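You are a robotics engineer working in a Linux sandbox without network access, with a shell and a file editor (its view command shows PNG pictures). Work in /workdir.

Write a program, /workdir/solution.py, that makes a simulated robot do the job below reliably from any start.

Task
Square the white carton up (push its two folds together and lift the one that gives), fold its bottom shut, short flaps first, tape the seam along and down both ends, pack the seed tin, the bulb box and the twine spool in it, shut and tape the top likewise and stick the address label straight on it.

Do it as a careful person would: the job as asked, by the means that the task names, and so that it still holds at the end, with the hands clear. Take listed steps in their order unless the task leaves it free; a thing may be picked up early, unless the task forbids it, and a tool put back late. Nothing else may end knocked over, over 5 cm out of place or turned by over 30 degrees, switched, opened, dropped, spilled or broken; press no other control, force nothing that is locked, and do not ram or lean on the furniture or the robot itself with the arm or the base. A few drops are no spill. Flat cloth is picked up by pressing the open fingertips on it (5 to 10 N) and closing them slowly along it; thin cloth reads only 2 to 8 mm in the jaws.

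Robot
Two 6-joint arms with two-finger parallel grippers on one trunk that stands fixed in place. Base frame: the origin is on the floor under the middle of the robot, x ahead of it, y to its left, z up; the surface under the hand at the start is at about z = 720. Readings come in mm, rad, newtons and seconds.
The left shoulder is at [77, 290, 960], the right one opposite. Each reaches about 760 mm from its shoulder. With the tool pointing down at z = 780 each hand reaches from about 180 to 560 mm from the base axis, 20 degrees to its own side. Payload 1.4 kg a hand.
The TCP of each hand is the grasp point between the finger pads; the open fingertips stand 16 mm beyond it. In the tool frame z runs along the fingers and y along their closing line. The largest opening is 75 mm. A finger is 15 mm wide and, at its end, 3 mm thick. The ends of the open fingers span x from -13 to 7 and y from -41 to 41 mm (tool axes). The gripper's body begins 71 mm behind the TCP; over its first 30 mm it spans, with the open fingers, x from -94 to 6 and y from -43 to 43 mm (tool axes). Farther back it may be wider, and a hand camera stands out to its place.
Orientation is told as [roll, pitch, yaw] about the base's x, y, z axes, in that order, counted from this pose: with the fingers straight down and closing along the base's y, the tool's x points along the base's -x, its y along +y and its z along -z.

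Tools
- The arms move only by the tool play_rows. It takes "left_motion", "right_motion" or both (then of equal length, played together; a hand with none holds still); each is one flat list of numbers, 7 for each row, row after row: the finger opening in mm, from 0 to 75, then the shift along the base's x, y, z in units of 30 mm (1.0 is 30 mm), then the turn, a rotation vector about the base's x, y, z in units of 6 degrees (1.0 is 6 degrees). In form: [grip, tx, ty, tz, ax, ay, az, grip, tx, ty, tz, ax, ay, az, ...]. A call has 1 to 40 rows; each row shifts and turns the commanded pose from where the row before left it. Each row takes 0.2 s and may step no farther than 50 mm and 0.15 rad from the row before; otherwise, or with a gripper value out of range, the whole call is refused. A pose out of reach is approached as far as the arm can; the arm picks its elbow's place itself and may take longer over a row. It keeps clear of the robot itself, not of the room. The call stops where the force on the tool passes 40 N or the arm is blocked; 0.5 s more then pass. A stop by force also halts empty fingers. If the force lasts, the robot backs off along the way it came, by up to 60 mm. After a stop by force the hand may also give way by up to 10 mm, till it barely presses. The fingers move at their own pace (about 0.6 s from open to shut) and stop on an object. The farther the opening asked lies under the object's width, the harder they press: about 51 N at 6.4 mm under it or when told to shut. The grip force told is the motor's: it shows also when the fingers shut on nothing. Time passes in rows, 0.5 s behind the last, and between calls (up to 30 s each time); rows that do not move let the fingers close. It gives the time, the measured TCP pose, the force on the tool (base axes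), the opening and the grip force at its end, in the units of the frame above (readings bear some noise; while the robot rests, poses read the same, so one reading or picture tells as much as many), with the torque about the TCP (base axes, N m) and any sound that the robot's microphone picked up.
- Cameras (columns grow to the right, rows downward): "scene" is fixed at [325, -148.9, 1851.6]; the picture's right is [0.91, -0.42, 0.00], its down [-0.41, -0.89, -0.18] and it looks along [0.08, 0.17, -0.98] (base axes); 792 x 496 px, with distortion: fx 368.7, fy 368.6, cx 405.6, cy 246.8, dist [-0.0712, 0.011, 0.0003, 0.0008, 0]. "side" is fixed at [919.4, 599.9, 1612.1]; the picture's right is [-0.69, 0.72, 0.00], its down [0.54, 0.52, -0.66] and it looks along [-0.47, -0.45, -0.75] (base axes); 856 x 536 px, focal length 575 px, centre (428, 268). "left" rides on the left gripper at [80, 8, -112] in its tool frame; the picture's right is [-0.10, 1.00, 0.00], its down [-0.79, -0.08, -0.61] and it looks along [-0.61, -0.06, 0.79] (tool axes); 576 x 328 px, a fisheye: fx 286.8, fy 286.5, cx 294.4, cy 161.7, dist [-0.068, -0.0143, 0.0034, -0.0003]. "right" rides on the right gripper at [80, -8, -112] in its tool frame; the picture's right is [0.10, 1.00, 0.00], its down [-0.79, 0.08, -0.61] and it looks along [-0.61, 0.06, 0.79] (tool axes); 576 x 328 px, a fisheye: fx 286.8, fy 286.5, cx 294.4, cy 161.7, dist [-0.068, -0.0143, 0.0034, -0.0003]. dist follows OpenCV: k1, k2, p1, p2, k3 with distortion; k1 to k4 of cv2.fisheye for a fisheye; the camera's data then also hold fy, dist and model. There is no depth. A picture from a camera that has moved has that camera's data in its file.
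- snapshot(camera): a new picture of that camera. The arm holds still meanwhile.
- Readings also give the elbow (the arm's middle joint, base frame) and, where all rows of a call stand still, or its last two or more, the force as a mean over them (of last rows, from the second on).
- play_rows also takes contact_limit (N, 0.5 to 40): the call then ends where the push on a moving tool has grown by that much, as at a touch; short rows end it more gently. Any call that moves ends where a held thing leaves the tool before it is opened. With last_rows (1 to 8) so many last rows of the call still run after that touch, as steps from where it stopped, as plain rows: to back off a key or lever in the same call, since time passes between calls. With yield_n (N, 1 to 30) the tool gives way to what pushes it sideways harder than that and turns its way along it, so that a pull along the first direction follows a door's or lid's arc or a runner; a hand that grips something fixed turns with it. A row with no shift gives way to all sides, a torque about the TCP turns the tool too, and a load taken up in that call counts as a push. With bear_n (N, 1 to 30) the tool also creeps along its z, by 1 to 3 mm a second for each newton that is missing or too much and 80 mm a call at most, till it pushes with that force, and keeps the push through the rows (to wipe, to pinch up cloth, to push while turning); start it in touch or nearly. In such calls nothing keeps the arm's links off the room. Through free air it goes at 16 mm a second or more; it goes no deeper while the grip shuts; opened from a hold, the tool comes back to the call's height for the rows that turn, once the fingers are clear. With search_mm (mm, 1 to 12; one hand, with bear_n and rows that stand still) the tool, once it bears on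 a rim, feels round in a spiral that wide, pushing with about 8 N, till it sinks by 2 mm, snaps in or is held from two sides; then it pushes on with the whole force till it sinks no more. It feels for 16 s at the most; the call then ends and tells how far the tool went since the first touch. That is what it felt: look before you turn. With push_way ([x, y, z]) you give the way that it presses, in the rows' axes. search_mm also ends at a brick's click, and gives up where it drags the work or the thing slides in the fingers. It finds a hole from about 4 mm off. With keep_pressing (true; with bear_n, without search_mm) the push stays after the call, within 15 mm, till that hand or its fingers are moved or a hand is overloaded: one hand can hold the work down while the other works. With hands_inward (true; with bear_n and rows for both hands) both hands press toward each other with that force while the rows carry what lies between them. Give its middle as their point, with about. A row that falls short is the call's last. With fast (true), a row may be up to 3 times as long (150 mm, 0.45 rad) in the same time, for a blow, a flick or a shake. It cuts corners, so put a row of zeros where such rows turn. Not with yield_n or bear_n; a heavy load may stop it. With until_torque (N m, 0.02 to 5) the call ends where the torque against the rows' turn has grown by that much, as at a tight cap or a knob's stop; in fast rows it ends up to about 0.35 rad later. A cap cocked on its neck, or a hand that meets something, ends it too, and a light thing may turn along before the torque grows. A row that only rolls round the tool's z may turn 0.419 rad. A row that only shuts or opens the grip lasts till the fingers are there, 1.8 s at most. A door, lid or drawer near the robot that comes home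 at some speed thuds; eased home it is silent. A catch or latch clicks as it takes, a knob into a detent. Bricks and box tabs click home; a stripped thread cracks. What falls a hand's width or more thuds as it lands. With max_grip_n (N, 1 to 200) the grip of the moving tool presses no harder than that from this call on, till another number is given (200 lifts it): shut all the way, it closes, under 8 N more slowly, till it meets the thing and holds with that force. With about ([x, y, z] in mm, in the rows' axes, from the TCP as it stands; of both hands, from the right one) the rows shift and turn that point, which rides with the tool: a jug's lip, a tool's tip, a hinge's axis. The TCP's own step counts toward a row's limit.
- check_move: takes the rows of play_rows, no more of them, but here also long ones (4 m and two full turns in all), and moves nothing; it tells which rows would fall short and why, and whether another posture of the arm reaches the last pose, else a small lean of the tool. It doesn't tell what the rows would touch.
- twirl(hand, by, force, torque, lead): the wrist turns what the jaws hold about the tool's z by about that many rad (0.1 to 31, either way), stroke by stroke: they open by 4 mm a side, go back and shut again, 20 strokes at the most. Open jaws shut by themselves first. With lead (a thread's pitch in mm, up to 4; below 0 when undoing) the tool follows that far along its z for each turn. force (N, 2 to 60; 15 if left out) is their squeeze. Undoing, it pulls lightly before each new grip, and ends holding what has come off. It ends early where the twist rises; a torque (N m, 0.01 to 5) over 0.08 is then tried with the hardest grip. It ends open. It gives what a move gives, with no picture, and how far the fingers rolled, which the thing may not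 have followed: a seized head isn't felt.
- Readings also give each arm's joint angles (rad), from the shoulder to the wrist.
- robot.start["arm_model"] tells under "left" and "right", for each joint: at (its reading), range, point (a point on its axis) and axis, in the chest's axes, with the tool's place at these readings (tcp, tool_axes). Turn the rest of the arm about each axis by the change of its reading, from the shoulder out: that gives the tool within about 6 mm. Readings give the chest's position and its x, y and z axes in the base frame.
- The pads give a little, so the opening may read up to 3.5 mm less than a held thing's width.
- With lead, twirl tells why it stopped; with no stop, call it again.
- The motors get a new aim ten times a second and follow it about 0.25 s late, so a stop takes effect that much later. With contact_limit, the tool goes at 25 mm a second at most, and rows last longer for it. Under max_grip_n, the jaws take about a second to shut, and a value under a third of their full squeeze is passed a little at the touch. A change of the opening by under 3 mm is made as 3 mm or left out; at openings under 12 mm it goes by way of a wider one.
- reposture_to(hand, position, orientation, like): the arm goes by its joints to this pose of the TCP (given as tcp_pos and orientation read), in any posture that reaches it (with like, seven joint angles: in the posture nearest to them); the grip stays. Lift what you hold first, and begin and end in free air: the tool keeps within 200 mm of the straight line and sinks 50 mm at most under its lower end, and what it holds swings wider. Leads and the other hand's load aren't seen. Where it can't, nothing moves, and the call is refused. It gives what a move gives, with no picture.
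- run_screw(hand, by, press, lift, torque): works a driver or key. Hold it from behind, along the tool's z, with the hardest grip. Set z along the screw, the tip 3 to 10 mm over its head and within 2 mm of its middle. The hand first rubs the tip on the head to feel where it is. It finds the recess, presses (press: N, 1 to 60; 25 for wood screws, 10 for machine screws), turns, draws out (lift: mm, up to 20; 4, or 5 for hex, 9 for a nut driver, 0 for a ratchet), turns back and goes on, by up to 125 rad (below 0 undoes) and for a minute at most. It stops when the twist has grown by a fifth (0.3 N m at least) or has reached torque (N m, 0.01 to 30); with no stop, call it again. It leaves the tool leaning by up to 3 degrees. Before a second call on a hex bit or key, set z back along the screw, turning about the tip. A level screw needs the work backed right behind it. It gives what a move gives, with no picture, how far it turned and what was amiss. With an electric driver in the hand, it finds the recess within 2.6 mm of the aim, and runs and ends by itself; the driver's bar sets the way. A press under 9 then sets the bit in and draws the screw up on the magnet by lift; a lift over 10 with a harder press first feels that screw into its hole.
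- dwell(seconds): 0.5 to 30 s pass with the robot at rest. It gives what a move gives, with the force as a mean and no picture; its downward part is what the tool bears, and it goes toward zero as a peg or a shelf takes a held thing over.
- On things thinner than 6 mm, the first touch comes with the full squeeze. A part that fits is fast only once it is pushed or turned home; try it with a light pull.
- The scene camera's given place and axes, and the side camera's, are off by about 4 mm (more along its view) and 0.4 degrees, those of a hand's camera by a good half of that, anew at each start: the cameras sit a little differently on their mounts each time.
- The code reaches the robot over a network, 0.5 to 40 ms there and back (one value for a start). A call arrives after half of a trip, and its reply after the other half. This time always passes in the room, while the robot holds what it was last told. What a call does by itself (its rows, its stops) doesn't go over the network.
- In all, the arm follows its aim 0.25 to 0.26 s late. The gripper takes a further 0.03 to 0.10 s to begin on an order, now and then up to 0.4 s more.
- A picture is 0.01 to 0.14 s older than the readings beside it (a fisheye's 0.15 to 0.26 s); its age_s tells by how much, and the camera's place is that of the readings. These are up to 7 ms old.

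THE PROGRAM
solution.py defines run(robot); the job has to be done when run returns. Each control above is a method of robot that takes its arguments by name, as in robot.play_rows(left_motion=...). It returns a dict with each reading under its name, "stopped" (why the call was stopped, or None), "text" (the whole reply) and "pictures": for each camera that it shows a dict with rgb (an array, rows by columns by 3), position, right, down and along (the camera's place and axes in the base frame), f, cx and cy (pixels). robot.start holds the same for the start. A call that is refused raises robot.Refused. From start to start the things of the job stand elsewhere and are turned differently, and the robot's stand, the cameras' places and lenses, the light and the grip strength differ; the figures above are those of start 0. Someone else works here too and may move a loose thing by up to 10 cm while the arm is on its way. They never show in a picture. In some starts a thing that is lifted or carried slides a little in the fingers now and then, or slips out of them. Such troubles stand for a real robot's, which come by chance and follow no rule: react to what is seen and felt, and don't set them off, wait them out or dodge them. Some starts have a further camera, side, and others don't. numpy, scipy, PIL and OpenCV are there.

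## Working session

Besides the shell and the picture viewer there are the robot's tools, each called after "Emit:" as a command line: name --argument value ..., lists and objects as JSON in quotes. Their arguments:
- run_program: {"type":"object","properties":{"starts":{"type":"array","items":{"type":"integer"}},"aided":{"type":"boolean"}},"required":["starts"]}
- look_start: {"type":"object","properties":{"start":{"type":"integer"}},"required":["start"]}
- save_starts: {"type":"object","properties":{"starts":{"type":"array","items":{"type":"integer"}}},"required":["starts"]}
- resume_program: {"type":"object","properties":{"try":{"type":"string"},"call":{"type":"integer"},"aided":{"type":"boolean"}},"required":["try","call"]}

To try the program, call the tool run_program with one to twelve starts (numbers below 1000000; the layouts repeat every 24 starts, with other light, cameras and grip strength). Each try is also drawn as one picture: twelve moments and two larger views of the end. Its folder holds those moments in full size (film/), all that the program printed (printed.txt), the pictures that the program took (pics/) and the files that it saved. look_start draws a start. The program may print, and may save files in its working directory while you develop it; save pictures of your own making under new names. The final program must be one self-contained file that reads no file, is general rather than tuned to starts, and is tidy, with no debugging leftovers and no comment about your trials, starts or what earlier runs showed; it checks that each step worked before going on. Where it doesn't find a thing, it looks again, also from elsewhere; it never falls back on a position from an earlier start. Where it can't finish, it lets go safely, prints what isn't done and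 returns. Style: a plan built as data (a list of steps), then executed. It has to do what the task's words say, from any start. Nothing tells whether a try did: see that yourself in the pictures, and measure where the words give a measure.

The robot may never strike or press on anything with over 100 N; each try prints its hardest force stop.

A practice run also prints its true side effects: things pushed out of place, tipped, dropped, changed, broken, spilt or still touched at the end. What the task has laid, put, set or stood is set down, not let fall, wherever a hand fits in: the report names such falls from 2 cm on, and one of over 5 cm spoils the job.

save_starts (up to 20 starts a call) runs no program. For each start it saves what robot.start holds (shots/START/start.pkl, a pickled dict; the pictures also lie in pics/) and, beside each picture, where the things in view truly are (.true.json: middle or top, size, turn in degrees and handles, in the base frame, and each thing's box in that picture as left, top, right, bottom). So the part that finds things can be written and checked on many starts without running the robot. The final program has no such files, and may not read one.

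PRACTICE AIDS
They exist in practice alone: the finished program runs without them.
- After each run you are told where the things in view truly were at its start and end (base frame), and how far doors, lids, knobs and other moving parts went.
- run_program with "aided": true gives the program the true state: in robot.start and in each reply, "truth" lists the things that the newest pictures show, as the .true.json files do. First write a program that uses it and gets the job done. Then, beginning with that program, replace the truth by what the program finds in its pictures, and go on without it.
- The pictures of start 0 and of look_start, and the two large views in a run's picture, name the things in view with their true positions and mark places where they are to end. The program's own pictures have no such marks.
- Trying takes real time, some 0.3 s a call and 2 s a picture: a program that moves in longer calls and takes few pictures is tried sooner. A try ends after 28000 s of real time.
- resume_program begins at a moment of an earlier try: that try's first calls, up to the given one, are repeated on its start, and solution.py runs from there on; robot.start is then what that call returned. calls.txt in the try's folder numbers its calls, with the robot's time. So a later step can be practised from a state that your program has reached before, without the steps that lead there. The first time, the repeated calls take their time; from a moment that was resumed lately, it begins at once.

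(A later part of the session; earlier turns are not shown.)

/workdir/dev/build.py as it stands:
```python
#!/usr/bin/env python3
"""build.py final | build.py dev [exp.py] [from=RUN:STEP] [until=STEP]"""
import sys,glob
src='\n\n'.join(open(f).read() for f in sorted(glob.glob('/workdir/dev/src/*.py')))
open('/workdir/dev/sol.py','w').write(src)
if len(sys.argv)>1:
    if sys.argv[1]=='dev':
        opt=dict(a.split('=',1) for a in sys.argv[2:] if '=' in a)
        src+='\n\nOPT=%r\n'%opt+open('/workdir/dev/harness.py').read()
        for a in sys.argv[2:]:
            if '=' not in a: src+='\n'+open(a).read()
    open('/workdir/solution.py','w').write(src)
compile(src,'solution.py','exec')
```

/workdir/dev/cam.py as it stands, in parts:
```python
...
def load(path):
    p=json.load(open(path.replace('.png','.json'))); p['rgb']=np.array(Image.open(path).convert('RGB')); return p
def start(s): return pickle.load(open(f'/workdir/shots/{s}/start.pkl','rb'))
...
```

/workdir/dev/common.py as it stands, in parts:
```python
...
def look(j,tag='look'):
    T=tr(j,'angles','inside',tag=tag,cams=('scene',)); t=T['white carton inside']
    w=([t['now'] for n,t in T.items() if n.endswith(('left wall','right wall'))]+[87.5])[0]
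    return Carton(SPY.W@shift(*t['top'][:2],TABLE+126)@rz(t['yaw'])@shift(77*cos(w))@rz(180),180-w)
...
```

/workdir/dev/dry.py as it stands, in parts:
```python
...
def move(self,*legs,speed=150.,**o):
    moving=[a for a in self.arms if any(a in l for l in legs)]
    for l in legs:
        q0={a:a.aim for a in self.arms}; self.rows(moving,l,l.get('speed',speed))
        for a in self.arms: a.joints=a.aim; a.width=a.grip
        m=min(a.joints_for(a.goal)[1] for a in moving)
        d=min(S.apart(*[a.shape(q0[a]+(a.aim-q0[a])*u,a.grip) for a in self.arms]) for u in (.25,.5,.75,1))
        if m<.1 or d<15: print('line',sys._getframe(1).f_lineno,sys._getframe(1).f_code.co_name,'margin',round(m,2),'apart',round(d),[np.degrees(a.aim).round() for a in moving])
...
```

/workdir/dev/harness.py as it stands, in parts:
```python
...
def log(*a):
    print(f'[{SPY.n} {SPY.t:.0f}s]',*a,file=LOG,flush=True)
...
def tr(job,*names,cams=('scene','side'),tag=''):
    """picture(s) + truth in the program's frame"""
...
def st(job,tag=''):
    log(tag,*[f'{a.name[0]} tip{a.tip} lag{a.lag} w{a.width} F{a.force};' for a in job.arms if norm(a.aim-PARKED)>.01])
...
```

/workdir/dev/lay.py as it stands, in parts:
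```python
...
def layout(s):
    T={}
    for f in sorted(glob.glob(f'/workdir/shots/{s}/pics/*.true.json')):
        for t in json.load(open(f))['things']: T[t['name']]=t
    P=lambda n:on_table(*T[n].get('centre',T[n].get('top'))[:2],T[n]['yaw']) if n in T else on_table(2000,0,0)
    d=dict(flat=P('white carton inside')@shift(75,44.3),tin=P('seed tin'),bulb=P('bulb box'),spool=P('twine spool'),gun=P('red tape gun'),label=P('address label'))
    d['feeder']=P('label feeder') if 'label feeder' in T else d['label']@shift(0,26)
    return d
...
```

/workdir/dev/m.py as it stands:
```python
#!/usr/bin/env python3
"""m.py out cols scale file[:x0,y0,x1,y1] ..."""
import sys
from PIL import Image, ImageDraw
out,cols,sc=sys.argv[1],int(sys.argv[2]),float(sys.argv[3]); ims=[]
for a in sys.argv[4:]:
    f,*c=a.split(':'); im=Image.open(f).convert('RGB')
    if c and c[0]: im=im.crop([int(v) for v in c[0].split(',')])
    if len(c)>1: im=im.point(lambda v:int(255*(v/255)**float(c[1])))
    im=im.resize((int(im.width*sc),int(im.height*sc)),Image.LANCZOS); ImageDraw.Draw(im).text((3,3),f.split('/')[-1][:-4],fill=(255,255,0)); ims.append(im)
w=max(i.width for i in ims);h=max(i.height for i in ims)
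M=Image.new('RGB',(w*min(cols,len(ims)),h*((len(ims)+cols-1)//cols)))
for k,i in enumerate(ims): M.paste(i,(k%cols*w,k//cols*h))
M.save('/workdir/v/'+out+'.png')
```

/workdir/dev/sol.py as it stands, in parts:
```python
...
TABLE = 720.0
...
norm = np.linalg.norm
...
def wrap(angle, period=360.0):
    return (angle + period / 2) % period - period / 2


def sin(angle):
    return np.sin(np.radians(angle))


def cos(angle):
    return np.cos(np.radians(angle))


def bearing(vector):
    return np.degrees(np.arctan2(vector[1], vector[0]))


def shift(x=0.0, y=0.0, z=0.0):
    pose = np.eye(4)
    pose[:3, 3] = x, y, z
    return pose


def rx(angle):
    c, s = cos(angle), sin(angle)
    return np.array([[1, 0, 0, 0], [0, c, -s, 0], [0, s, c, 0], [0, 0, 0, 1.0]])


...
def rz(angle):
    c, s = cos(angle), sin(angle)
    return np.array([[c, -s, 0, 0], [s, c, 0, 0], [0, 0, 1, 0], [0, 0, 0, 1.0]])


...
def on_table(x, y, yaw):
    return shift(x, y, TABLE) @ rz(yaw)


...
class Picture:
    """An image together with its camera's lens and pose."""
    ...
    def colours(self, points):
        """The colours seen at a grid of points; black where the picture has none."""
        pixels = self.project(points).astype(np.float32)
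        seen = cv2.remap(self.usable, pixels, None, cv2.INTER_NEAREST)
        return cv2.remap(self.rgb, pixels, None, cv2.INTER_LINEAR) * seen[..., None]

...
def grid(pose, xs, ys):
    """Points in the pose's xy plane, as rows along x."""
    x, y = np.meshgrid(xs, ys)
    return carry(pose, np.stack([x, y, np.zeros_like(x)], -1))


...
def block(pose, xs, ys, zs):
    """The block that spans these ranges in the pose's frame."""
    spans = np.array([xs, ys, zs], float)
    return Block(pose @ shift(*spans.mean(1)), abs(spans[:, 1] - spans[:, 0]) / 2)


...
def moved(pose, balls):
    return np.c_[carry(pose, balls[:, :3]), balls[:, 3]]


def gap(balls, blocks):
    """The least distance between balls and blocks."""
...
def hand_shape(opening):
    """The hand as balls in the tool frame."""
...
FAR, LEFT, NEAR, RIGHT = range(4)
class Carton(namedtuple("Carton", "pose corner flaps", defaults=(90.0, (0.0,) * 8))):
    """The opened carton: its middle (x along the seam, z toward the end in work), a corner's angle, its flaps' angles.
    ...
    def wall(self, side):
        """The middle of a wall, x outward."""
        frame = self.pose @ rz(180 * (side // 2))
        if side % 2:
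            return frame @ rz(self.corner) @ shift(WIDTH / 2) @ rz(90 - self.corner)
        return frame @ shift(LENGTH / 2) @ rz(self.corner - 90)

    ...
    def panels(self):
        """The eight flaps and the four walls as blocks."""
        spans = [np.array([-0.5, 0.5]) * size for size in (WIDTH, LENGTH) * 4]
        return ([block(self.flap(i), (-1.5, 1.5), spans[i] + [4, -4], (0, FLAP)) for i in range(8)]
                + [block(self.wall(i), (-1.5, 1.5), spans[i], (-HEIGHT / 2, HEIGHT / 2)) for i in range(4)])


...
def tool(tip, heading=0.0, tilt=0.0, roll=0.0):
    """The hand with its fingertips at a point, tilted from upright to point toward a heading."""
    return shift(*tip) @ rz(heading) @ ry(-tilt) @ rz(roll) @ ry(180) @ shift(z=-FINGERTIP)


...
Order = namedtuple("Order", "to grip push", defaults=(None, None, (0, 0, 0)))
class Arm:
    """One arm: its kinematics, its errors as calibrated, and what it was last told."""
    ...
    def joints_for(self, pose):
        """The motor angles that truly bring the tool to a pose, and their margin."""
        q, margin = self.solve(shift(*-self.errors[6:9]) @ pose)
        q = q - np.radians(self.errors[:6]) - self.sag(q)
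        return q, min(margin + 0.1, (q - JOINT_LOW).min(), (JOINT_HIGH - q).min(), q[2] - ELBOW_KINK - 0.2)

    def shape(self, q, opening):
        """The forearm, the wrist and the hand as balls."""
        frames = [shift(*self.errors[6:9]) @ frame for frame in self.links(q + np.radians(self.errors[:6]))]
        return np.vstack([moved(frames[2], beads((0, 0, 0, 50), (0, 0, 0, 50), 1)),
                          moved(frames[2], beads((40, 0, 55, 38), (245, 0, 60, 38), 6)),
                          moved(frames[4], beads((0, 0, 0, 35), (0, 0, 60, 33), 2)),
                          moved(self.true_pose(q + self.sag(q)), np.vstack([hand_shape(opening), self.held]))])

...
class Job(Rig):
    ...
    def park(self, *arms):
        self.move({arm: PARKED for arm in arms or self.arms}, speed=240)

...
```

```bash
cd /workdir; cat dev/dry.py dev/l.sh; cat > dev/e23.py <<'EOF'
FOCUS=[480,0,830]; FOCUS_R=230
def flip(j):
    L,R=j.arms; C=look(j); P0=C.pose; h0=bearing(P0[:,0])
    def both(P,gap=0,f=0,dz=0,y=30,z=0,spin=-65,w=55):
        K=Carton(P); return {a:Order(shift(z=dz)@K.wall(i)@shift(1.5+gap,y*a.side,z)@rx(spin*a.side)@tool((0,0,0),180,72-gap/2),w,-f*K.wall(i)[:3,0]) for a,i in ((L,FAR),(R,NEAR))}
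    j.move({a:Order(a.joints_for(o.to)[0],55) for a,o in both(P0,50,0,60).items()},both(P0,20),{**both(P0,0),'speed':30},{**both(P0,0,7),'rows':4}); st(j)
    for a in j.arms: a.load=(.85,16*Z)
    at=lambda u,h=8:shift(P0[0,3]+(520-P0[0,3])*u/90,P0[1,3]*(1-u/90),TABLE+126*cos(u)+78*sin(u)+h)@rz(h0+(90-h0)*u/90)@rx(u)
    for u in (0,20,45,70,90):
        j.move(both(at(u),0,7),speed=50); log(u,L.lag,R.lag,[round(a.joints_for(a.goal)[1],2) for a in j.arms]); tr(j,'white carton',cams=('side',),tag=f'u{u}')
        if norm(L.tip-R.tip)<195: return
    for a in j.arms: a.load=(0,16*Z)
    P=at(90,-2); j.move({**both(P,0,7),'speed':20},{**both(P),'rows':3},both(P,40,0,20)); j.park(); tr(j,'white carton','angles')
STEPS=[('x',None)]*17+[('flip',flip)]
EOF
python3 dev/build.py dev dev/common.py dev/e23.py from=070_start9:17; python3 dev/dry.py 'look=lambda *a,**k: Carton(shift(474,12,TABLE+126)@rz(84))' | tail -30
```

```text
"""dry run of solution.py (dev build) with an ideal robot: finds reach errors and python errors. truth from last calls.pkl of the from-run"""
import sys,os,pickle,numpy as np,glob,importlib.util
os.makedirs('/tmp/dry',exist_ok=True); os.chdir('/tmp/dry')
sp=importlib.util.spec_from_file_location('solution','/workdir/solution.py'); S=importlib.util.module_from_spec(sp); sys.modules['solution']=S; sp.loader.exec_module(S)
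worst=[]
def move(self,*legs,speed=150.,**o):
    moving=[a for a in self.arms if any(a in l for l in legs)]
    for l in legs:
        q0={a:a.aim for a in self.arms}; self.rows(moving,l,l.get('speed',speed))
        for a in self.arms: a.joints=a.aim; a.width=a.grip
        m=min(a.joints_for(a.goal)[1] for a in moving)
        d=min(S.apart(*[a.shape(q0[a]+(a.aim-q0[a])*u,a.grip) for a in self.arms]) for u in (.25,.5,.75,1))
        if m<.1 or d<15: print('line',sys._getframe(1).f_lineno,sys._getframe(1).f_code.co_name,'margin',round(m,2),'apart',round(d),[np.degrees(a.aim).round() for a in moving])
S.Rig.move=move; S.Rig.wait=lambda *a,**k:None; S.Rig.settle=lambda *a,**k:None
def chk(j,C,flaps,skip):
    P=C._replace(flaps=tuple(flaps)+(0,)*4).panels()
    print('line',sys._getframe(1).f_lineno,flaps,[(a.name[0],i,round(g)) for a in j.arms for i,p in enumerate(P) for g in [S.gap(a.shape(a.aim,a.grip),[p])] if g<12])
S.chk=chk
S.tr=lambda *a,**k:{}
exec(' '.join(sys.argv[1:]),S.__dict__)
class R: start={}; Refused=KeyError
S.run(R); print([l for l in open('log.txt') if 'EXC' in l])
#!/bin/bash
# l.sh [glob for montage] [cols] : log of last run
rm -f /workdir/v/a.png; d=$(ls -d /workdir/runs/* | tail -1); echo $d; cut -c1-${W:-240} $d/log.txt | sed 's/  */ /g; s/\[ /[/g; s/ \]/]/g; s/ tilt None//'
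[ -n "$1" ] && python3 /workdir/dev/m.py a ${2:-4} ${3:-1} $(eval ls $d/v/$1 2>/dev/null) 2>/dev/null
line 787 flip margin -0.06 apart 253 [array([  1.,  37., 140., -56.,  23., -94.]), array([ 12.,  36., 158., -91.,  43., -77.])]
line 787 flip margin -0.09 apart 214 [array([  2.,  41., 133., -51.,  14., -97.]), array([ 11.,  41., 152., -93.,  32., -75.])]
line 787 flip margin -0.09 apart 214 [array([  2.,  41., 133., -51.,  14., -97.]), array([ 11.,  41., 152., -93.,  32., -75.])]
line 791 flip margin -0.06 apart 214 [array([  2.,  39., 134., -49.,  14., -97.]), array([ 11.,  39., 153., -91.,  32., -75.])]
line 791 flip margin -0.03 apart 213 [array([  4.,  80.,  26.,  90.,  16., -78.]), array([  3.,  71.,  43.,  80.,  15., -80.])]
line 794 flip margin -0.01 apart 214 [array([  4.,  80.,  26.,  88.,  16., -78.]), array([  3.,  72.,  44.,  79.,  15., -80.])]
line 794 flip margin -0.01 apart 214 [array([  4.,  80.,  26.,  88.,  16., -78.]), array([  3.,  72.,  44.,  79.,  15., -80.])]
EXC
['[286 513s] EXC [\'File "/workdir/solution.py", line 398, in follow\', \'path = np.array([self.aim] + self.leg(self.aim, self.aim if order.to is None else order.to, count))\', \'File "/workdir/solution.py", line 386, in leg\', \'raise Failed(f"the {self.name} hand cannot reach {target[:3, 3].round()}")\', \'solution.Failed: the left hand cannot reach [524. 161. 855.]\']\n']
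```

```bash
cd /workdir; cat > dev/s9.py <<'EOF'
import sys; sys.path.insert(0,'dev')
from sol import *
import itertools
A=[Arm('left',1),Arm('right',-1)]
T=[block(np.eye(4),(250,2000),(-900,900),(0,720)),block(np.eye(4),(0,153),(-200,200),(800,955))]
res=[]
a=A[0]
for x,spin,roll,d,lean in itertools.product((420,450,480),range(-90,91,15),range(-180,180,15),(1,-1),(20,)):
    m=9;g=999
    for u in range(0,181,30):
        h=np.interp(u,[0,30,90,150,180],[105,145,120,110,72])
        P=shift(x,0,TABLE+h)@rz(90)@shift(108)@rx(spin)@tool((0,0,0),180,90-lean,roll+d*u)
        q,mm=a.joints_for(P); m=min(m,mm)
        if m<0: break
        g=min(g,gap(a.shape(q,0),T))
    if m>0 and g>15: res.append((round(m,2),round(g),x,spin,roll,d))
for x in (420,450,480): print(sorted([r for r in res if r[2]==x],reverse=True)[:14])
EOF
python3 dev/s9.py
```

```text
[(np.float64(0.32), 44, 420, -45, 165, -1), (np.float64(0.32), 36, 420, -30, 165, -1), (np.float64(0.32), 29, 420, -15, 165, -1), (np.float64(0.32), 28, 420, -45, -180, -1), (np.float64(0.32), 24, 420, -30, -180, -1), (np.float64(0.31), 24, 420, 0, 165, -1), (np.float64(0.31), 23, 420, 0, -180, -1), (np.float64(0.31), 22, 420, -15, -180, -1), (np.float64(0.3), 22, 420, 15, -180, -1), (np.float64(0.3), 21, 420, 15, 165, -1), (np.float64(0.28), 24, 420, 30, -180, -1), (np.float64(0.28), 17, 420, 30, 165, -1), (np.float64(0.25), 30, 420, 0, 150, -1), (np.float64(0.24), 41, 420, -15, 150, -1)]
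[(np.float64(0.32), 44, 450, -45, 165, -1), (np.float64(0.32), 36, 450, -30, 165, -1), (np.float64(0.32), 28, 450, -45, -180, -1), (np.float64(0.32), 24, 450, -30, -180, -1), (np.float64(0.31), 29, 450, -15, 165, -1), (np.float64(0.31), 24, 450, 0, 165, -1), (np.float64(0.31), 23, 450, 0, -180, -1), (np.float64(0.31), 22, 450, -15, -180, -1), (np.float64(0.3), 22, 450, 15, -180, -1), (np.float64(0.3), 21, 450, 15, 165, -1), (np.float64(0.27), 24, 450, 30, -180, -1), (np.float64(0.26), 17, 450, 30, 165, -1), (np.float64(0.23), 30, 450, 0, 150, -1), (np.float64(0.22), 41, 450, -15, 150, -1)]
[(np.float64(0.32), 44, 480, -45, 165, -1), (np.float64(0.32), 36, 480, -30, 165, -1), (np.float64(0.32), 28, 480, -45, -180, -1), (np.float64(0.32), 24, 480, -30, -180, -1), (np.float64(0.31), 29, 480, -15, 165, -1), (np.float64(0.31), 24, 480, 0, 165, -1), (np.float64(0.31), 23, 480, 0, -180, -1), (np.float64(0.31), 22, 480, -15, -180, -1), (np.float64(0.3), 22, 480, 15, -180, -1), (np.float64(0.3), 21, 480, 15, 165, -1), (np.float64(0.27), 34, 480, -60, -180, -1), (np.float64(0.22), 32, 480, -60, 165, -1), (np.float64(0.21), 30, 480, 0, 150, -1), (np.float64(0.2), 41, 480, -15, 150, -1)]
```

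```bash
cd /workdir; cat > dev/e23.py <<'EOF'
FOCUS=[480,0,830]; FOCUS_R=230
def flip(j):
    L,R=j.arms; C=look(j)
    def both(gap=0,f=0,dz=0,u=0):
        return {a:Order(shift(z=dz)@C.wall(i)@shift(1.5+gap,-4*a.side,-25)@rx(-45*a.side)@tool((0,0,0),180,71-gap/2,a.side*(165-u)),0,-f*C.wall(i)[:3,0]) for a,i in ((L,FAR),(R,NEAR))}
    j.move({a:Order(a.joints_for(o.to)[0],0) for a,o in both(60,0,80).items()},both(20),{**both(0),'speed':30},{**both(0,7),'rows':4}); st(j)
    for a in j.arms: a.load=(.85,16*Z)
    for u,dz in ((0,50),(30,55),(60,50),(90,40),(135,25),(180,10),(180,-27)):
        j.move(both(0,7,dz,u),speed=60); log(u,dz,L.lag,R.lag); tr(j,'white carton',cams=('side',),tag=f'u{u}')
        if norm(L.tip-R.tip)<195: return
    for a in j.arms: a.load=(0,16*Z)
    j.move({**both(0,0,-27,180),'rows':3},both(40,0,0,180)); j.park(); tr(j,'white carton','angles','inside')
STEPS=[('x',None)]*17+[('flip',flip)]
EOF
python3 dev/build.py dev dev/common.py dev/e23.py from=070_start9:17; python3 dev/dry.py 'look=lambda *a,**k: Carton(shift(474,12,TABLE+126)@rz(84))' | tail -30
```

```text
line 790 flip margin 0.08 apart 214 [array([   3.,   42.,  117.,  -14.,   16., -113.]), array([  9.,  37., 142., -65.,  29., -83.])]
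line 790 flip margin 0.08 apart 213 [array([   3.,   49.,  116.,  -20.,   16., -113.]), array([  9.,  47., 140., -73.,  29., -83.])]
line 793 flip margin 0.08 apart 213 [array([   3.,   49.,  116.,  -20.,   16., -113.]), array([  9.,  47., 140., -73.,  29., -83.])]
[]
```

Emit:
resume_program --try "070_start9" --call 286 --aided true

```text
start 9: the program ran to its end; ended at 546 s after 20 calls; force stops 0; side effects: none; picture: runs/074_start9/film.png
truly, at the start (base frame, mm): white carton middle [463.0, 48.0, 722.0], turned -80.0 degrees; seed tin middle [467.0, -377.0, 734.0], turned -94.0 degrees; white carton inside top [419.0, 40.0, 798.0], turned -80.0 degrees; bulb box middle [556.0, -482.0, 740.0], turned -179.0 degrees; twine spool middle [499.0, 547.0, 740.0], turned 79.0 degrees; address label middle [635.0, -251.0, 795.0], turned -99.0 degrees; red tape gun middle [598.0, 292.0, 749.0], turned 7.0 degrees
truly, at the end (base frame, mm): white carton middle [572.0, -6.0, 772.0], turned -99.0 degrees; seed tin middle [467.0, -377.0, 734.0], turned -94.0 degrees; white carton inside top [496.0, 6.0, 728.0], turned -99.0 degrees; bulb box middle [556.0, -482.0, 740.0], turned -179.0 degrees; twine spool middle [499.0, 547.0, 740.0], turned 79.0 degrees; address label middle [635.0, -251.0, 795.0], turned -99.0 degrees
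truly, parts that move: white carton right wall turns from 90 (shut) to 0 (open) degrees: 89.9 at the start, 89.9 to 89.9 on the way, 89.9 at the end; white carton left wall turns from 90 (shut) to 0 (open) degrees: 89.9 at the start, 89.9 to 89.9 on the way, 89.9 at the end; white carton right top flap turns from 90 (shut) to 0 (open) degrees: 0 at the start, 0 to 0 on the way, 0 at the end; white carton right bottom flap turns from 90 (shut) to 0 (open) degrees: 90 at the start, 89.9 to 90 on the way, 89.9 at the end; white carton left bottom flap turns from 90 (shut) to 0 (open) degrees: 90 at the start, 89.9 to 90 on the way, 89.9 at the end; white carton back wall turns from 90 (shut) to 0 (open) degrees: 90.1 at the start, 90.1 to 90.1 on the way, 90.1 at the end; white carton back bottom flap turns from 90 (shut) to 0 (open) degrees: 90.3 at the start, 90.2 to 90.3 on the way, 90.2 at the end; white carton front bottom flap turns from 90 (shut) to 0 (open) degrees: 90.2 at the start, 90.2 to 90.2 on the way, 90.2 at the end
```

```bash
cd /workdir; dev/l.sh '*side*' 4 0.7
```

```text
/workdir/runs/074_start9
[286 513s] == step 17 flip
[287 513s] #0 look | inside [473.8 12.2 891.] yaw -96.0 
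[288 520s] l tip[491.2 118.3 820.8] lag[-2.4 -2.2 0.2] w0.0 F[-3.1 6.7 2.4]; r tip[467.4 -97.8 823.1] lag[-1.3 -1. -2.1] w0.0 F[-2.2 -7.1 3.2];
[289 522s] 0 50 [-5. -2.1 -2.4] [4.4 -1.4 2.2]
[290 522s] #1 u0 | white carton [394.8 20.3 892.] yaw -98.0 tilt 88 [838.0, 947.0]
[291 525s] 30 55 [-3.6 -1.5 -1.4] [2.9 -1. 1.6]
[292 525s] #2 u30 | white carton [394.8 20.3 854.] yaw -97.0 tilt 60 [807.0, 900.0]
[293 527s] 60 50 [-2.6 0.1 -4.2] [4.4 -1.5 2.]
[294 527s] #3 u60 | white carton [415.8 18.3 812.] yaw -98.0 tilt 31 [782.0, 843.0]
[295 530s] 90 40 [-1.8 -0.6 -5.3] [3.2 -1.9 1.4]
[296 530s] #4 u90 | white carton [454.8 14.3 780.] yaw -97.0 tilt 2 [775.0, 785.0]
[297 533s] 135 25 [-2.8 -1.2 -7.3] [5.1 -1.4 1.9]
[298 533s] #5 u135 | white carton [518.8 5.2 772.] yaw -99.0 tilt 43 [734.0, 811.0]
[299 536s] 180 10 [-0.6 -0.4 -3.3] [4.6 -0.3 0.1]
[300 536s] #6 u180 | white carton [557.8 -3.8 802.] yaw -99.0 tilt 84 [751.0, 853.0]
[301 538s] 180 -27 [-3.2 -0.4 -5.3] [-0.2 -0.6 -4.]
[302 538s] #7 u180 | white carton [563.8 -3.9 773.] yaw -98.0 tilt 88 [722.0, 823.0]
[306 545s] #8 | white carton [565.8 -4.9 772.] yaw -99.0 tilt 90 [722.0, 823.0] | inside [489.8 7.2 728.] yaw -99.0 
[306 545s] == end 18
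```

View /workdir/v/a.png

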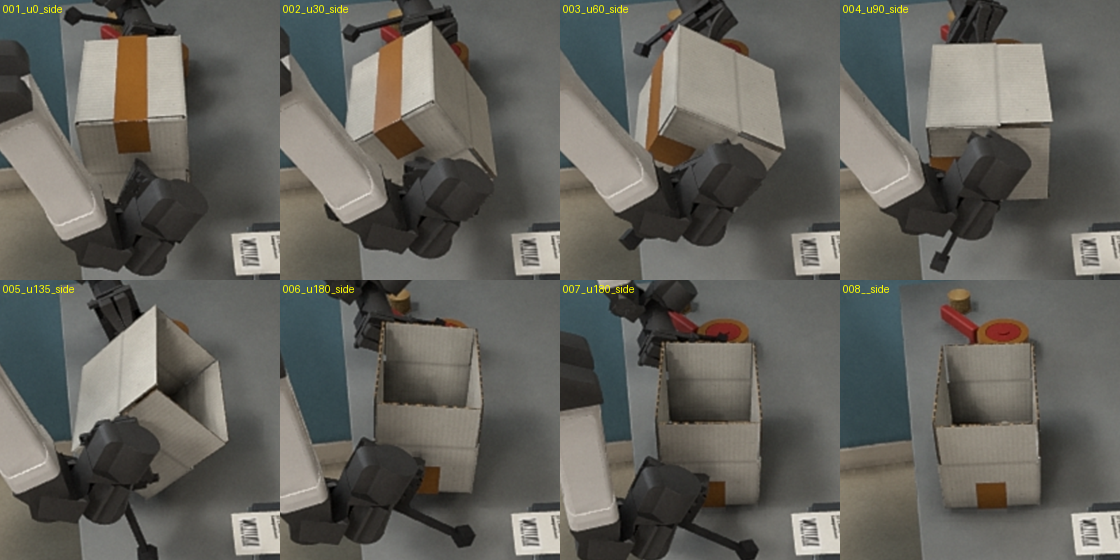

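```bash
cd /workdir
cat dev/lay.py dev/cam.py dev/m.py; python3 - <<'EOF'
import sys; sys.path.insert(0,'/workdir/dev')
from sol import *
import pickle
from PIL import Image
ims=[]
for s in (0,3,9,10,14,21):
    d=pickle.load(open(f'/workdir/shots/{s}/start.pkl','rb')); p=Picture(d['pictures']['scene'])
    v=p.colours(grid(shift(z=TABLE+20)@rz(-90),np.arange(-750,750,3.),np.arange(1000,150,-3.)))
    ims.append(v)
Image.fromarray(np.vstack([np.hstack(ims[i:i+3]) for i in (0,3)])).save('/workdir/v/a.png')
EOF
```

```text
import sys,json,glob; sys.path.insert(0,'/workdir/dev')
from sol import *
def layout(s):
    T={}
    for f in sorted(glob.glob(f'/workdir/shots/{s}/pics/*.true.json')):
        for t in json.load(open(f))['things']: T[t['name']]=t
    P=lambda n:on_table(*T[n].get('centre',T[n].get('top'))[:2],T[n]['yaw']) if n in T else on_table(2000,0,0)
    d=dict(flat=P('white carton inside')@shift(75,44.3),tin=P('seed tin'),bulb=P('bulb box'),spool=P('twine spool'),gun=P('red tape gun'),label=P('address label'))
    d['feeder']=P('label feeder') if 'label feeder' in T else d['label']@shift(0,26)
    return d
if __name__=='__main__':
    S=.22; W,H=int(1400*S),int(720*S); ims=[]
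    for s in range(24):
        L=layout(s); im=np.full((H,W,3),255,np.uint8)
        px=lambda p:np.int32(np.stack([(700-p[...,1])*S,(920-p[...,0])*S],-1)*16)
        for x in range(300,901,100): cv2.line(im,tuple(px(np.array([x,700.]))),tuple(px(np.array([x,-700.]))),(225,225,225),1,shift=4)
        for y in range(-600,601,200): cv2.line(im,tuple(px(np.array([0.,y]))),tuple(px(np.array([1000.,y]))),(225,225,225) if y else (150,150,150),1,shift=4)
        def box(P,x0,x1,y0,y1,c): cv2.polylines(im,[px(carry(P,[[x0,y0,0],[x1,y0,0],[x1,y1,0],[x0,y1,0]]))],True,c,1,cv2.LINE_AA,shift=4)
        box(L['flat'],-180,180,-126,126,(0,0,0)); box(L['flat'],172,180,-50,50,(0,0,255)); box(L['tin'],-47,47,-28,28,(0,150,0)); box(L['bulb'],-52,52,-28,28,(150,0,150)); box(L['spool'],-22,22,-22,22,(0,130,200)); box(L['feeder'],-60,60,-59,59,(200,0,0)); box(L['label'],-38,38,-57,57,(200,150,0))
        box(L['gun'],-153,-20,-27,-6,(0,0,255)); box(L['gun'],-18,90,-46,62,(0,0,255)); box(L['gun'],90,153,-62,-20,(0,0,255))
        cv2.putText(im,str(s),(2,14),0,.5,(0,0,0)); im[-1]=im[:,-1]=0; ims.append(im)
    cv2.imwrite('/workdir/v/a.png',np.vstack([np.hstack(ims[i:i+4]) for i in range(0,24,4)]))
import numpy as np, cv2, json, pickle
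from PIL import Image
def project(p, P):
    P=np.asarray(P,float); d=P-np.asarray(p['position'])
    x=d@np.asarray(p['right']); y=d@np.asarray(p['down']); z=d@np.asarray(p['along'])
    k=p.get('dist'); f=p['f']; fy=p.get('fy',f)
    if p.get('model')=='fisheye':
        r=np.hypot(x,y); th=np.arctan2(r,z); t2=th*th
        s=th*(1+t2*(k[0]+t2*(k[1]+t2*(k[2]+t2*k[3]))))/np.maximum(r,1e-9)
        u,v=x*s,y*s
        u=np.where(th>1.45,1e3,u)
    else:
        z=np.maximum(z,1e-3)
        u,v=x/z,y/z
        if k is not None:
            r2=u*u+v*v; g=1+r2*(k[0]+r2*(k[1]+r2*k[4]))
            u,v=u*g+2*k[2]*u*v+k[3]*(r2+2*u*u), v*g+k[2]*(r2+2*v*v)+2*k[3]*u*v
    return np.stack([u*f+p['cx'],v*fy+p['cy']],-1)
def ortho(p,z=725,xr=(150,1000),yr=(-750,750),s=2.0):
    xs=np.arange(xr[1],xr[0],-s); ys=np.arange(yr[1],yr[0],-s)
    X,Y=np.meshgrid(xs,ys,indexing='ij')
    uv=project(p,np.stack([X,Y,np.full_like(X,z)],-1)).astype(np.float32)
    return cv2.remap(p['rgb'],uv[...,0],uv[...,1],cv2.INTER_CUBIC)
def load(path):
    p=json.load(open(path.replace('.png','.json'))); p['rgb']=np.array(Image.open(path).convert('RGB')); return p
def start(s): return pickle.load(open(f'/workdir/shots/{s}/start.pkl','rb'))
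def truth(s):
    T={}
    import glob
    for f in glob.glob(f'/workdir/shots/{s}/pics/000_*.true.json'):
        for t in json.load(open(f))['things']: T[t['name']]=t
    return T
#!/usr/bin/env python3
"""m.py out cols scale file[:x0,y0,x1,y1] ..."""
import sys
from PIL import Image, ImageDraw
out,cols,sc=sys.argv[1],int(sys.argv[2]),float(sys.argv[3]); ims=[]
for a in sys.argv[4:]:
    f,*c=a.split(':'); im=Image.open(f).convert('RGB')
    if c and c[0]: im=im.crop([int(v) for v in c[0].split(',')])
    if len(c)>1: im=im.point(lambda v:int(255*(v/255)**float(c[1])))
    im=im.resize((int(im.width*sc),int(im.height*sc)),Image.LANCZOS); ImageDraw.Draw(im).text((3,3),f.split('/')[-1][:-4],fill=(255,255,0)); ims.append(im)
w=max(i.width for i in ims);h=max(i.height for i in ims)
M=Image.new('RGB',(w*min(cols,len(ims)),h*((len(ims)+cols-1)//cols)))
for k,i in enumerate(ims): M.paste(i,(k%cols*w,k//cols*h))
M.save('/workdir/v/'+out+'.png')
```

View /workdir/v/a.png

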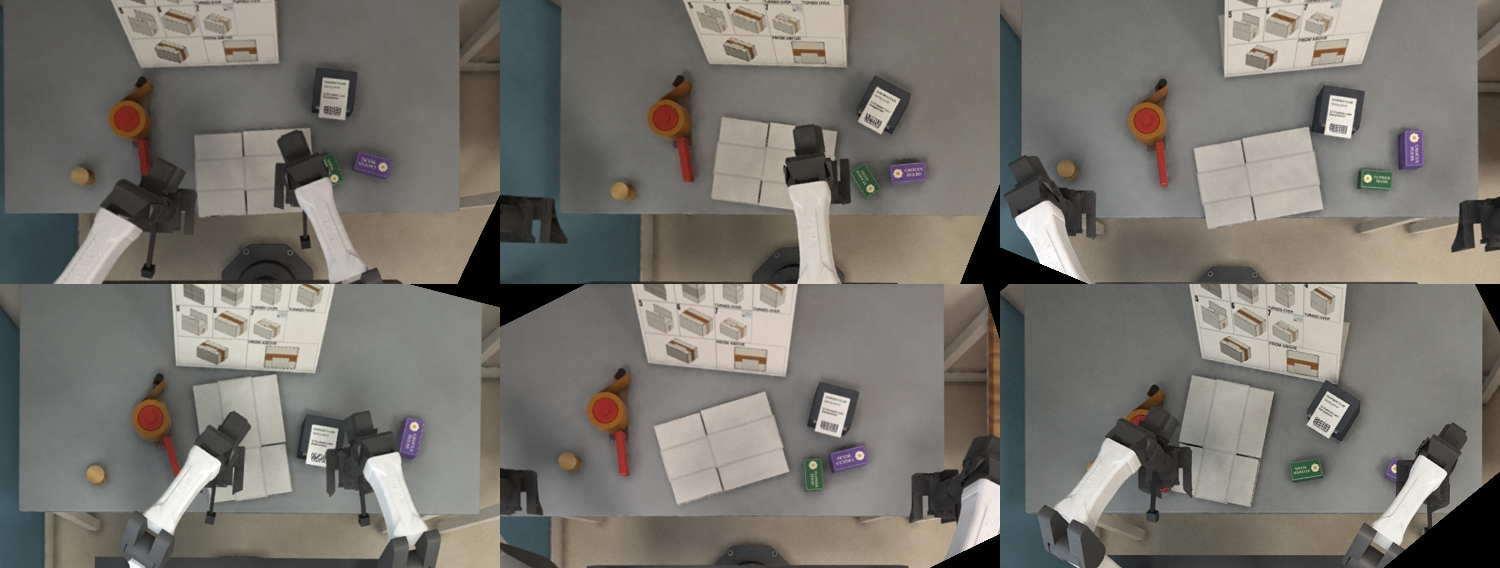

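```bash
cd /workdir; cat > dev/s10.py <<'EOF'
import sys; sys.path.insert(0,'dev')
from sol import *
from lay import layout
import itertools
R=Arm('right',-1)
# placement clearance of the hand alone
C=Carton(shift(z=51)); P=C.panels()
for name,h,d in (('tin',28,16),('bulb',40,18)):
  for tilt in (-35,-25,-15,0,10,20,30):
    out=[]
    for side in (0,8,15,22):
        best=(-99,)
        for s in range(-70,71,3):
            T=shift(s,33,8+h+28*sin(side))@rx(side)@tool((0,0,-d),0,tilt)
            g=min(gap(moved(shift(0,-min(dz*.3,33),dz)@T@np.eye(4) if 0 else shift(0,0,dz)@T,hand_shape(62)),P) for dz in range(0,120,10))
            best=max(best,(round(g),s))
        out.append(best)
    print(name,tilt,out)
for s in range(24):
    L=layout(s); row=[]
    for n,h in (('tin',28),('bulb',40)):
        ok=[]
        for tilt in (-35,-25,-15,0,10,20,30):
            m=max(min(R.joints_for(shift(z=dz)@L[n]@tool((o,0,h-17),f,tilt))[1] for dz in (0,60)) for f in (0,180) for o in (0,))
            if m>.08: ok.append(tilt)
        row.append((L[n][:2,3].round().tolist(),round(wrap(bearing(L[n][:,0]),180)),ok))
    print(s,row)
EOF
python3 dev/s10.py
```

```text
tin -35 [(-7, 68), (-7, 68), (-7, 68), (-7, 68)]
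tin -25 [(-13, 68), (-9, -40), (-5, -43), (-1, -49)]
tin -15 [(-13, 68), (-7, -10), (-2, -16), (4, -25)]
tin 0 [(-13, 38), (-5, 14), (3, 5), (4, 5)]
tin 10 [(-13, 56), (-5, 29), (3, 23), (3, 23)]
tin 20 [(-13, 56), (-5, 50), (2, 41), (3, 41)]
tin 30 [(-13, 68), (-6, 68), (1, 62), (3, 62)]
bulb -35 [(-7, 68), (-7, 68), (-7, 68), (-7, 68)]
bulb -25 [(-13, 68), (-10, -37), (-6, -43), (-2, -46)]
bulb -15 [(-13, 68), (-8, -7), (-2, -13), (3, -19)]
bulb 0 [(-13, 41), (-5, 14), (2, 8), (3, 5)]
bulb 10 [(-13, 56), (-5, 29), (2, 23), (3, 23)]
bulb 20 [(-13, 56), (-5, 50), (2, 41), (3, 41)]
bulb 30 [(-13, 68), (-6, 68), (1, 62), (3, 62)]
0 [([485.0, -249.0], 23, [0, 10, 20, 30]), ([499.0, -374.0], 75, [-35, -25, -15, 0, 10, 20, 30])]
1 [([368.0, -335.0], 10, [-25, -15, 0, 10, 20, 30]), ([335.0, -456.0], 21, [-35, -25, -15, 0, 10, 20, 30])]
2 [([529.0, -301.0], -21, [0, 10, 20, 30]), ([563.0, -451.0], 76, [])]
3 [([460.0, -340.0], 32, [-15, 0, 10, 20, 30]), ([483.0, -466.0], -84, [-35, -25, -15, 0, 10, 20, 30])]
4 [([451.0, -280.0], 61, [-35, -25, -15, 0, 10, 20, 30]), ([578.0, -450.0], -32, [20, 30])]
5 [([451.0, -375.0], 19, [-15, 0, 10, 20, 30]), ([495.0, -510.0], 18, [0, 10, 20, 30])]
6 [([413.0, -216.0], -72, [-35, -25, -15, 0, 10, 20, 30]), ([447.0, -394.0], -89, [-35, -25, -15, 0, 10, 20, 30])]
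7 [([326.0, -227.0], 20, [-35, -25, -15, 0, 10, 20, 30]), ([345.0, -427.0], -74, [-35, -25, -15, 0, 10, 20, 30])]
8 [([451.0, -278.0], -60, [-35, -25, -15, 0, 10, 20, 30]), ([532.0, -479.0], -85, [-35, -25, -15, 0, 10, 20, 30])]
9 [([467.0, -377.0], 86, [-35, -25, -15, 0, 10, 20, 30]), ([556.0, -482.0], 1, [20, 30])]
10 [([441.0, -344.0], 8, [-15, 0, 10, 20, 30]), ([530.0, -476.0], -12, [10, 20, 30])]
11 [([407.0, -241.0], 67, [-35, -25, -15, 0, 10, 20, 30]), ([490.0, -412.0], -3, [0, 10, 20, 30])]
12 [([394.0, -359.0], 83, [-35, -25, -15, 0, 10, 20, 30]), ([353.0, -528.0], -63, [-15, 0, 10, 20, 30])]
13 [([359.0, -512.0], 47, [-35, -25, -15, 0, 10, 20, 30]), ([345.0, -626.0], -12, [0, 10, 20, 30])]
14 [([431.0, -195.0], 4, [-15, 0, 10, 20, 30]), ([476.0, -299.0], -77, [-35, -25, -15, 0, 10, 20, 30])]
15 [([386.0, -279.0], -1, [-25, -15, 0, 10, 20, 30]), ([480.0, -520.0], 37, [-35, -25, -15, 0, 10, 20, 30])]
16 [([374.0, -306.0], 46, [-35, -25, -15, 0, 10, 20, 30]), ([465.0, -540.0], -27, [0, 10, 20, 30])]
17 [([461.0, -280.0], -83, [-35, -25, -15, 0, 10, 20, 30]), ([460.0, -417.0], -90, [-35, -25, -15, 0, 10, 20, 30])]
18 [([384.0, -275.0], 5, [-25, -15, 0, 10, 20, 30]), ([438.0, -444.0], -64, [-15, 0, 10, 20, 30])]
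19 [([418.0, -224.0], 11, [-15, 0, 10, 20, 30]), ([420.0, -497.0], 85, [-35, -25, -15, 0, 10, 20, 30])]
20 [([421.0, -210.0], -50, [-35, -25, -15, 0, 10, 20, 30]), ([541.0, -355.0], -1, [10, 20, 30])]
21 [([434.0, -164.0], -81, [-35, -25, -15, 0, 10, 20, 30]), ([419.0, -459.0], 64, [-35, -25, -15, 0, 10, 20, 30])]
22 [([417.0, -321.0], -76, [-35, -25, -15, 0, 10, 20, 30]), ([399.0, -470.0], 59, [-35, -25, -15, 0, 10, 20, 30])]
23 [([450.0, -228.0], -32, [-15, 0, 10, 20, 30]), ([457.0, -389.0], 77, [-35, -25, -15, 0, 10, 20, 30])]
```

```bash
cd /workdir; cat > dev/s10.py <<'EOF'
import sys; sys.path.insert(0,'dev')
from sol import *
import itertools
R=Arm('right',-1); L=Arm('left',1)
def S(t): return np.interp(t,[-25,-15,0,10,20,30],[-50,-25,3,22,41,60])
def ok(a,B,t,lat,side,h):
    T=B@shift(S(t),lat,8+h+28*abs(sin(side)))@rx(side)@tool((0,0,-16),0,t)
    return min(a.joints_for(P)[1] for P in (T,shift(*(B[:3,:3]@[0,-lat*.6,185]))@T))
for x,y in ((440,-30),(460,-30),(460,10),(480,20),(500,20)):
  for h in (42,60,75,90,105,120):
    row=[]
    for f in (0,180):
        B=on_table(x,y,h+f)
        row.append('R'+str([t for t in (-25,-15,0,10,20,30) if min(ok(R,B,t,33*k,15*k,34) for k in (1,-1))>.05]))
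        row.append('L'+str([t for t in (-25,-15,0,10,20,30) if max(ok(L,B,t,2*k,k,40) for k in (0,10,-10))>.05]))
    print(x,y,h,*row)
EOF
python3 dev/s10.py
```

```text
440 -30 42 R[20, 30] L[10, 20, 30] R[] L[-25, -15, 0, 10]
440 -30 60 R[30] L[-25, -15, 0, 10] R[] L[20, 30]
440 -30 75 R[30] L[-25, -15, 0] R[] L[20, 30]
440 -30 90 R[] L[] R[] L[20, 30]
440 -30 105 R[] L[] R[] L[30]
440 -30 120 R[] L[] R[] L[30]
460 -30 42 R[30] L[] R[] L[-25, -15]
460 -30 60 R[30] L[-25, -15] R[] L[]
460 -30 75 R[] L[-25, -15, 0] R[] L[30]
460 -30 90 R[] L[] R[] L[30]
460 -30 105 R[] L[] R[] L[30]
460 -30 120 R[] L[] R[] L[30]
460 10 42 R[30] L[10, 20, 30] R[] L[-25, -15, 0, 10, 20]
460 10 60 R[] L[-25, -15, 0, 10, 20, 30] R[] L[0, 10, 20, 30]
460 10 75 R[] L[-25, -15, 0, 10] R[] L[10, 20, 30]
460 10 90 R[] L[] R[] L[20, 30]
460 10 105 R[] L[] R[] L[20, 30]
460 10 120 R[] L[] R[] L[30]
480 20 42 R[] L[20, 30] R[] L[-25, -15, 0, 10]
480 20 60 R[] L[-25, -15, 0, 10, 20] R[] L[10, 20, 30]
480 20 75 R[] L[-25, -15, 0] R[] L[20, 30]
480 20 90 R[] L[] R[] L[20, 30]
480 20 105 R[] L[] R[] L[30]
480 20 120 R[] L[] R[] L[30]
500 20 42 R[] L[] R[] L[-25, -15]
500 20 60 R[] L[] R[] L[]
500 20 75 R[] L[-25, -15] R[] L[]
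500 20 90 R[] L[] R[] L[30]
500 20 105 R[] L[] R[] L[30]
500 20 120 R[] L[] R[] L[30]
```

```bash
cd /workdir; cat > dev/s10.py <<'EOF'
import sys; sys.path.insert(0,'dev')
from sol import *
import itertools
R=Arm('right',-1); L=Arm('left',1)
def S(t): return np.interp(t,[-25,-15,0,10,20,30],[-50,-25,3,22,41,60])
def ok(a,B,t,lat,side,h):
    return a.joints_for(B@shift(S(t),lat,8+h+28*abs(sin(side)))@rx(side)@tool((0,0,-16),0,t))[1]
for x,y in ((420,-30),(440,-30),(440,0),(460,-30),(460,-60)):
  for h in (75,90,100,110,120):
    row=[]
    for f,k in ((0,-1),(180,1)):
        B=on_table(x,y,h+f)
        row.append('R'+str([t for t in (-25,-15,0,10,20,30) if min(ok(R,B,t,42*k,18*k,28),ok(R,B,t,-22*k,-3*k,40),ok(R,B,t,5*k,12*k,225))>.05]))
    print(x,y,h,*row)
EOF
python3 dev/s10.py
```

```text
420 -30 75 R[0, 10, 20, 30] R[]
420 -30 90 R[0, 10, 20, 30] R[]
420 -30 100 R[-15, 0, 10, 20, 30] R[-25, -15, 0, 10]
420 -30 110 R[-25, -15, 0, 10, 20, 30] R[-25, -15, 0, 10, 20, 30]
420 -30 120 R[-25, -15, 0, 10, 20, 30] R[-25, -15, 0, 10, 20, 30]
440 -30 75 R[10, 20, 30] R[]
440 -30 90 R[0, 10, 20, 30] R[]
440 -30 100 R[0, 10, 20, 30] R[-25, -15, 0, 10]
440 -30 110 R[-25, -15, 0, 10, 20, 30] R[-25, -15, 0, 10, 20, 30]
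440 -30 120 R[-25, -15, 0, 10, 20, 30] R[-25, -15, 0, 10, 20, 30]
440 0 75 R[20, 30] R[]
440 0 90 R[10, 20, 30] R[]
440 0 100 R[0, 10, 20, 30] R[-25, -15, 0]
440 0 110 R[0, 10, 20, 30] R[-25, -15, 0, 10, 20]
440 0 120 R[-25, -15, 0, 10, 20, 30] R[-25, -15, 0, 10, 20, 30]
460 -30 75 R[10, 20, 30] R[]
460 -30 90 R[10, 20, 30] R[]
460 -30 100 R[0, 10, 20, 30] R[-25, -15, 0, 10, 20]
460 -30 110 R[-15, 0, 10, 20, 30] R[-25, -15, 0, 10, 20, 30]
460 -30 120 R[-25, -15, 0, 10, 20, 30] R[-25, -15, 0, 10, 20, 30]
460 -60 75 R[10, 20, 30] R[]
460 -60 90 R[0, 10, 20, 30] R[]
460 -60 100 R[-15, 0, 10, 20, 30] R[-25, -15, 0, 10, 20, 30]
460 -60 110 R[-25, -15, 0, 10, 20, 30] R[-25, -15, 0, 10, 20, 30]
460 -60 120 R[-25, -15, 0, 10, 20, 30] R[-25, -15, 0, 10, 20, 30]
```

```bash
cd /workdir
ls runs/006_start0/pics | head -30; python3 - <<'EOF'
import sys; sys.path.insert(0,'/workdir/dev')
from sol import *
import pickle,json
from PIL import Image
for s in (0,9):
    for t in json.load(open(f'/workdir/shots/{s}/pics/000_scene.true.json'))['things']:
        if 'carton' not in t['name']: print(t)
im=Image.open('/workdir/start0/pics/000_scene.png'); print(im.size)
im.crop((250,0,650,300)).resize((1200,900),Image.LANCZOS).save('/workdir/v/a.png')
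EOF
```

```text
000_left.json
000_left.png
000_right.json
000_right.png
000_scene.json
000_scene.png
000_side.json
000_side.png
006_left.json
006_left.png
007_scene.json
007_scene.png
010_left.json
010_left.png
014_left.json
014_left.png
018_left.json
018_left.png
021_left.json
021_left.png
022_scene.json
022_scene.png
026_left.json
026_left.png
029_left.json
029_left.png
033_left.json
033_left.png
037_left.json
037_left.png
{'name': 'seed tin', 'centre': [485.0, -249.0, 734.0], 'size': [95.0, 56.0, 28.0], 'yaw': 23.0, 'tilt': 0, 'foot_top_z': [720.0, 748.0], 'box': [455, 305, 486, 338]}
{'name': 'bulb box', 'centre': [499.0, -374.0, 740.0], 'size': [105.0, 55.0, 40.0], 'yaw': 75.0, 'tilt': 0, 'foot_top_z': [720.0, 760.0], 'box': [478, 337, 507, 378]}
{'name': 'twine spool', 'centre': [468.0, 494.0, 740.0], 'size': [52.0, 52.0, 40.0], 'yaw': 86.0, 'tilt': 0, 'foot_top_z': [720.0, 760.0], 'box': [356, 106, 372, 126]}
{'name': 'address label', 'centre': [682.0, -255.0, 795.0], 'size': [76.0, 114.0, 0.0], 'yaw': -96.0, 'tilt': 0, 'foot_top_z': [794.0, 796.0], 'box': [511, 274, 557, 312]}
{'name': 'label feeder', 'centre': [708.0, -258.0, 757.0], 'size': [120.0, 118.0, 75.0], 'yaw': -96.0, 'tilt': 0, 'foot_top_z': [720.0, 795.0], 'box': [512, 264, 568, 315]}
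{'name': 'red tape gun', 'centre': [597.0, 334.0, 749.0], 'size': [307.0, 125.0, 58.0], 'yaw': 7.0, 'tilt': 0, 'foot_top_z': [720.0, 778.0], 'handles': [[507.0, 306.0, 749.0]], 'box': [386, 113, 470, 165]}
{'name': 'seed tin', 'centre': [467.0, -377.0, 734.0], 'size': [95.0, 56.0, 28.0], 'yaw': -94.0, 'tilt': 0, 'foot_top_z': [720.0, 748.0], 'box': [534, 195, 580, 230]}
{'name': 'bulb box', 'centre': [556.0, -482.0, 740.0], 'size': [105.0, 55.0, 40.0], 'yaw': -179.0, 'tilt': 0, 'foot_top_z': [720.0, 760.0], 'box': [554, 143, 599, 191]}
{'name': 'twine spool', 'centre': [499.0, 547.0, 740.0], 'size': [52.0, 52.0, 40.0], 'yaw': 79.0, 'tilt': 0, 'foot_top_z': [720.0, 760.0], 'box': [176, 343, 205, 369]}
{'name': 'address label', 'centre': [635.0, -251.0, 795.0], 'size': [76.0, 114.0, 0.0], 'yaw': -99.0, 'tilt': 0, 'foot_top_z': [794.0, 796.0], 'box': [461, 141, 507, 189]}
{'name': 'red tape gun', 'centre': [598.0, 292.0, 749.0], 'size': [307.0, 125.0, 58.0], 'yaw': 7.0, 'tilt': 0, 'foot_top_z': [720.0, 778.0], 'handles': [[507.0, 263.0, 749.0]], 'box': [244, 204, 321, 327]}
(792, 496)
```

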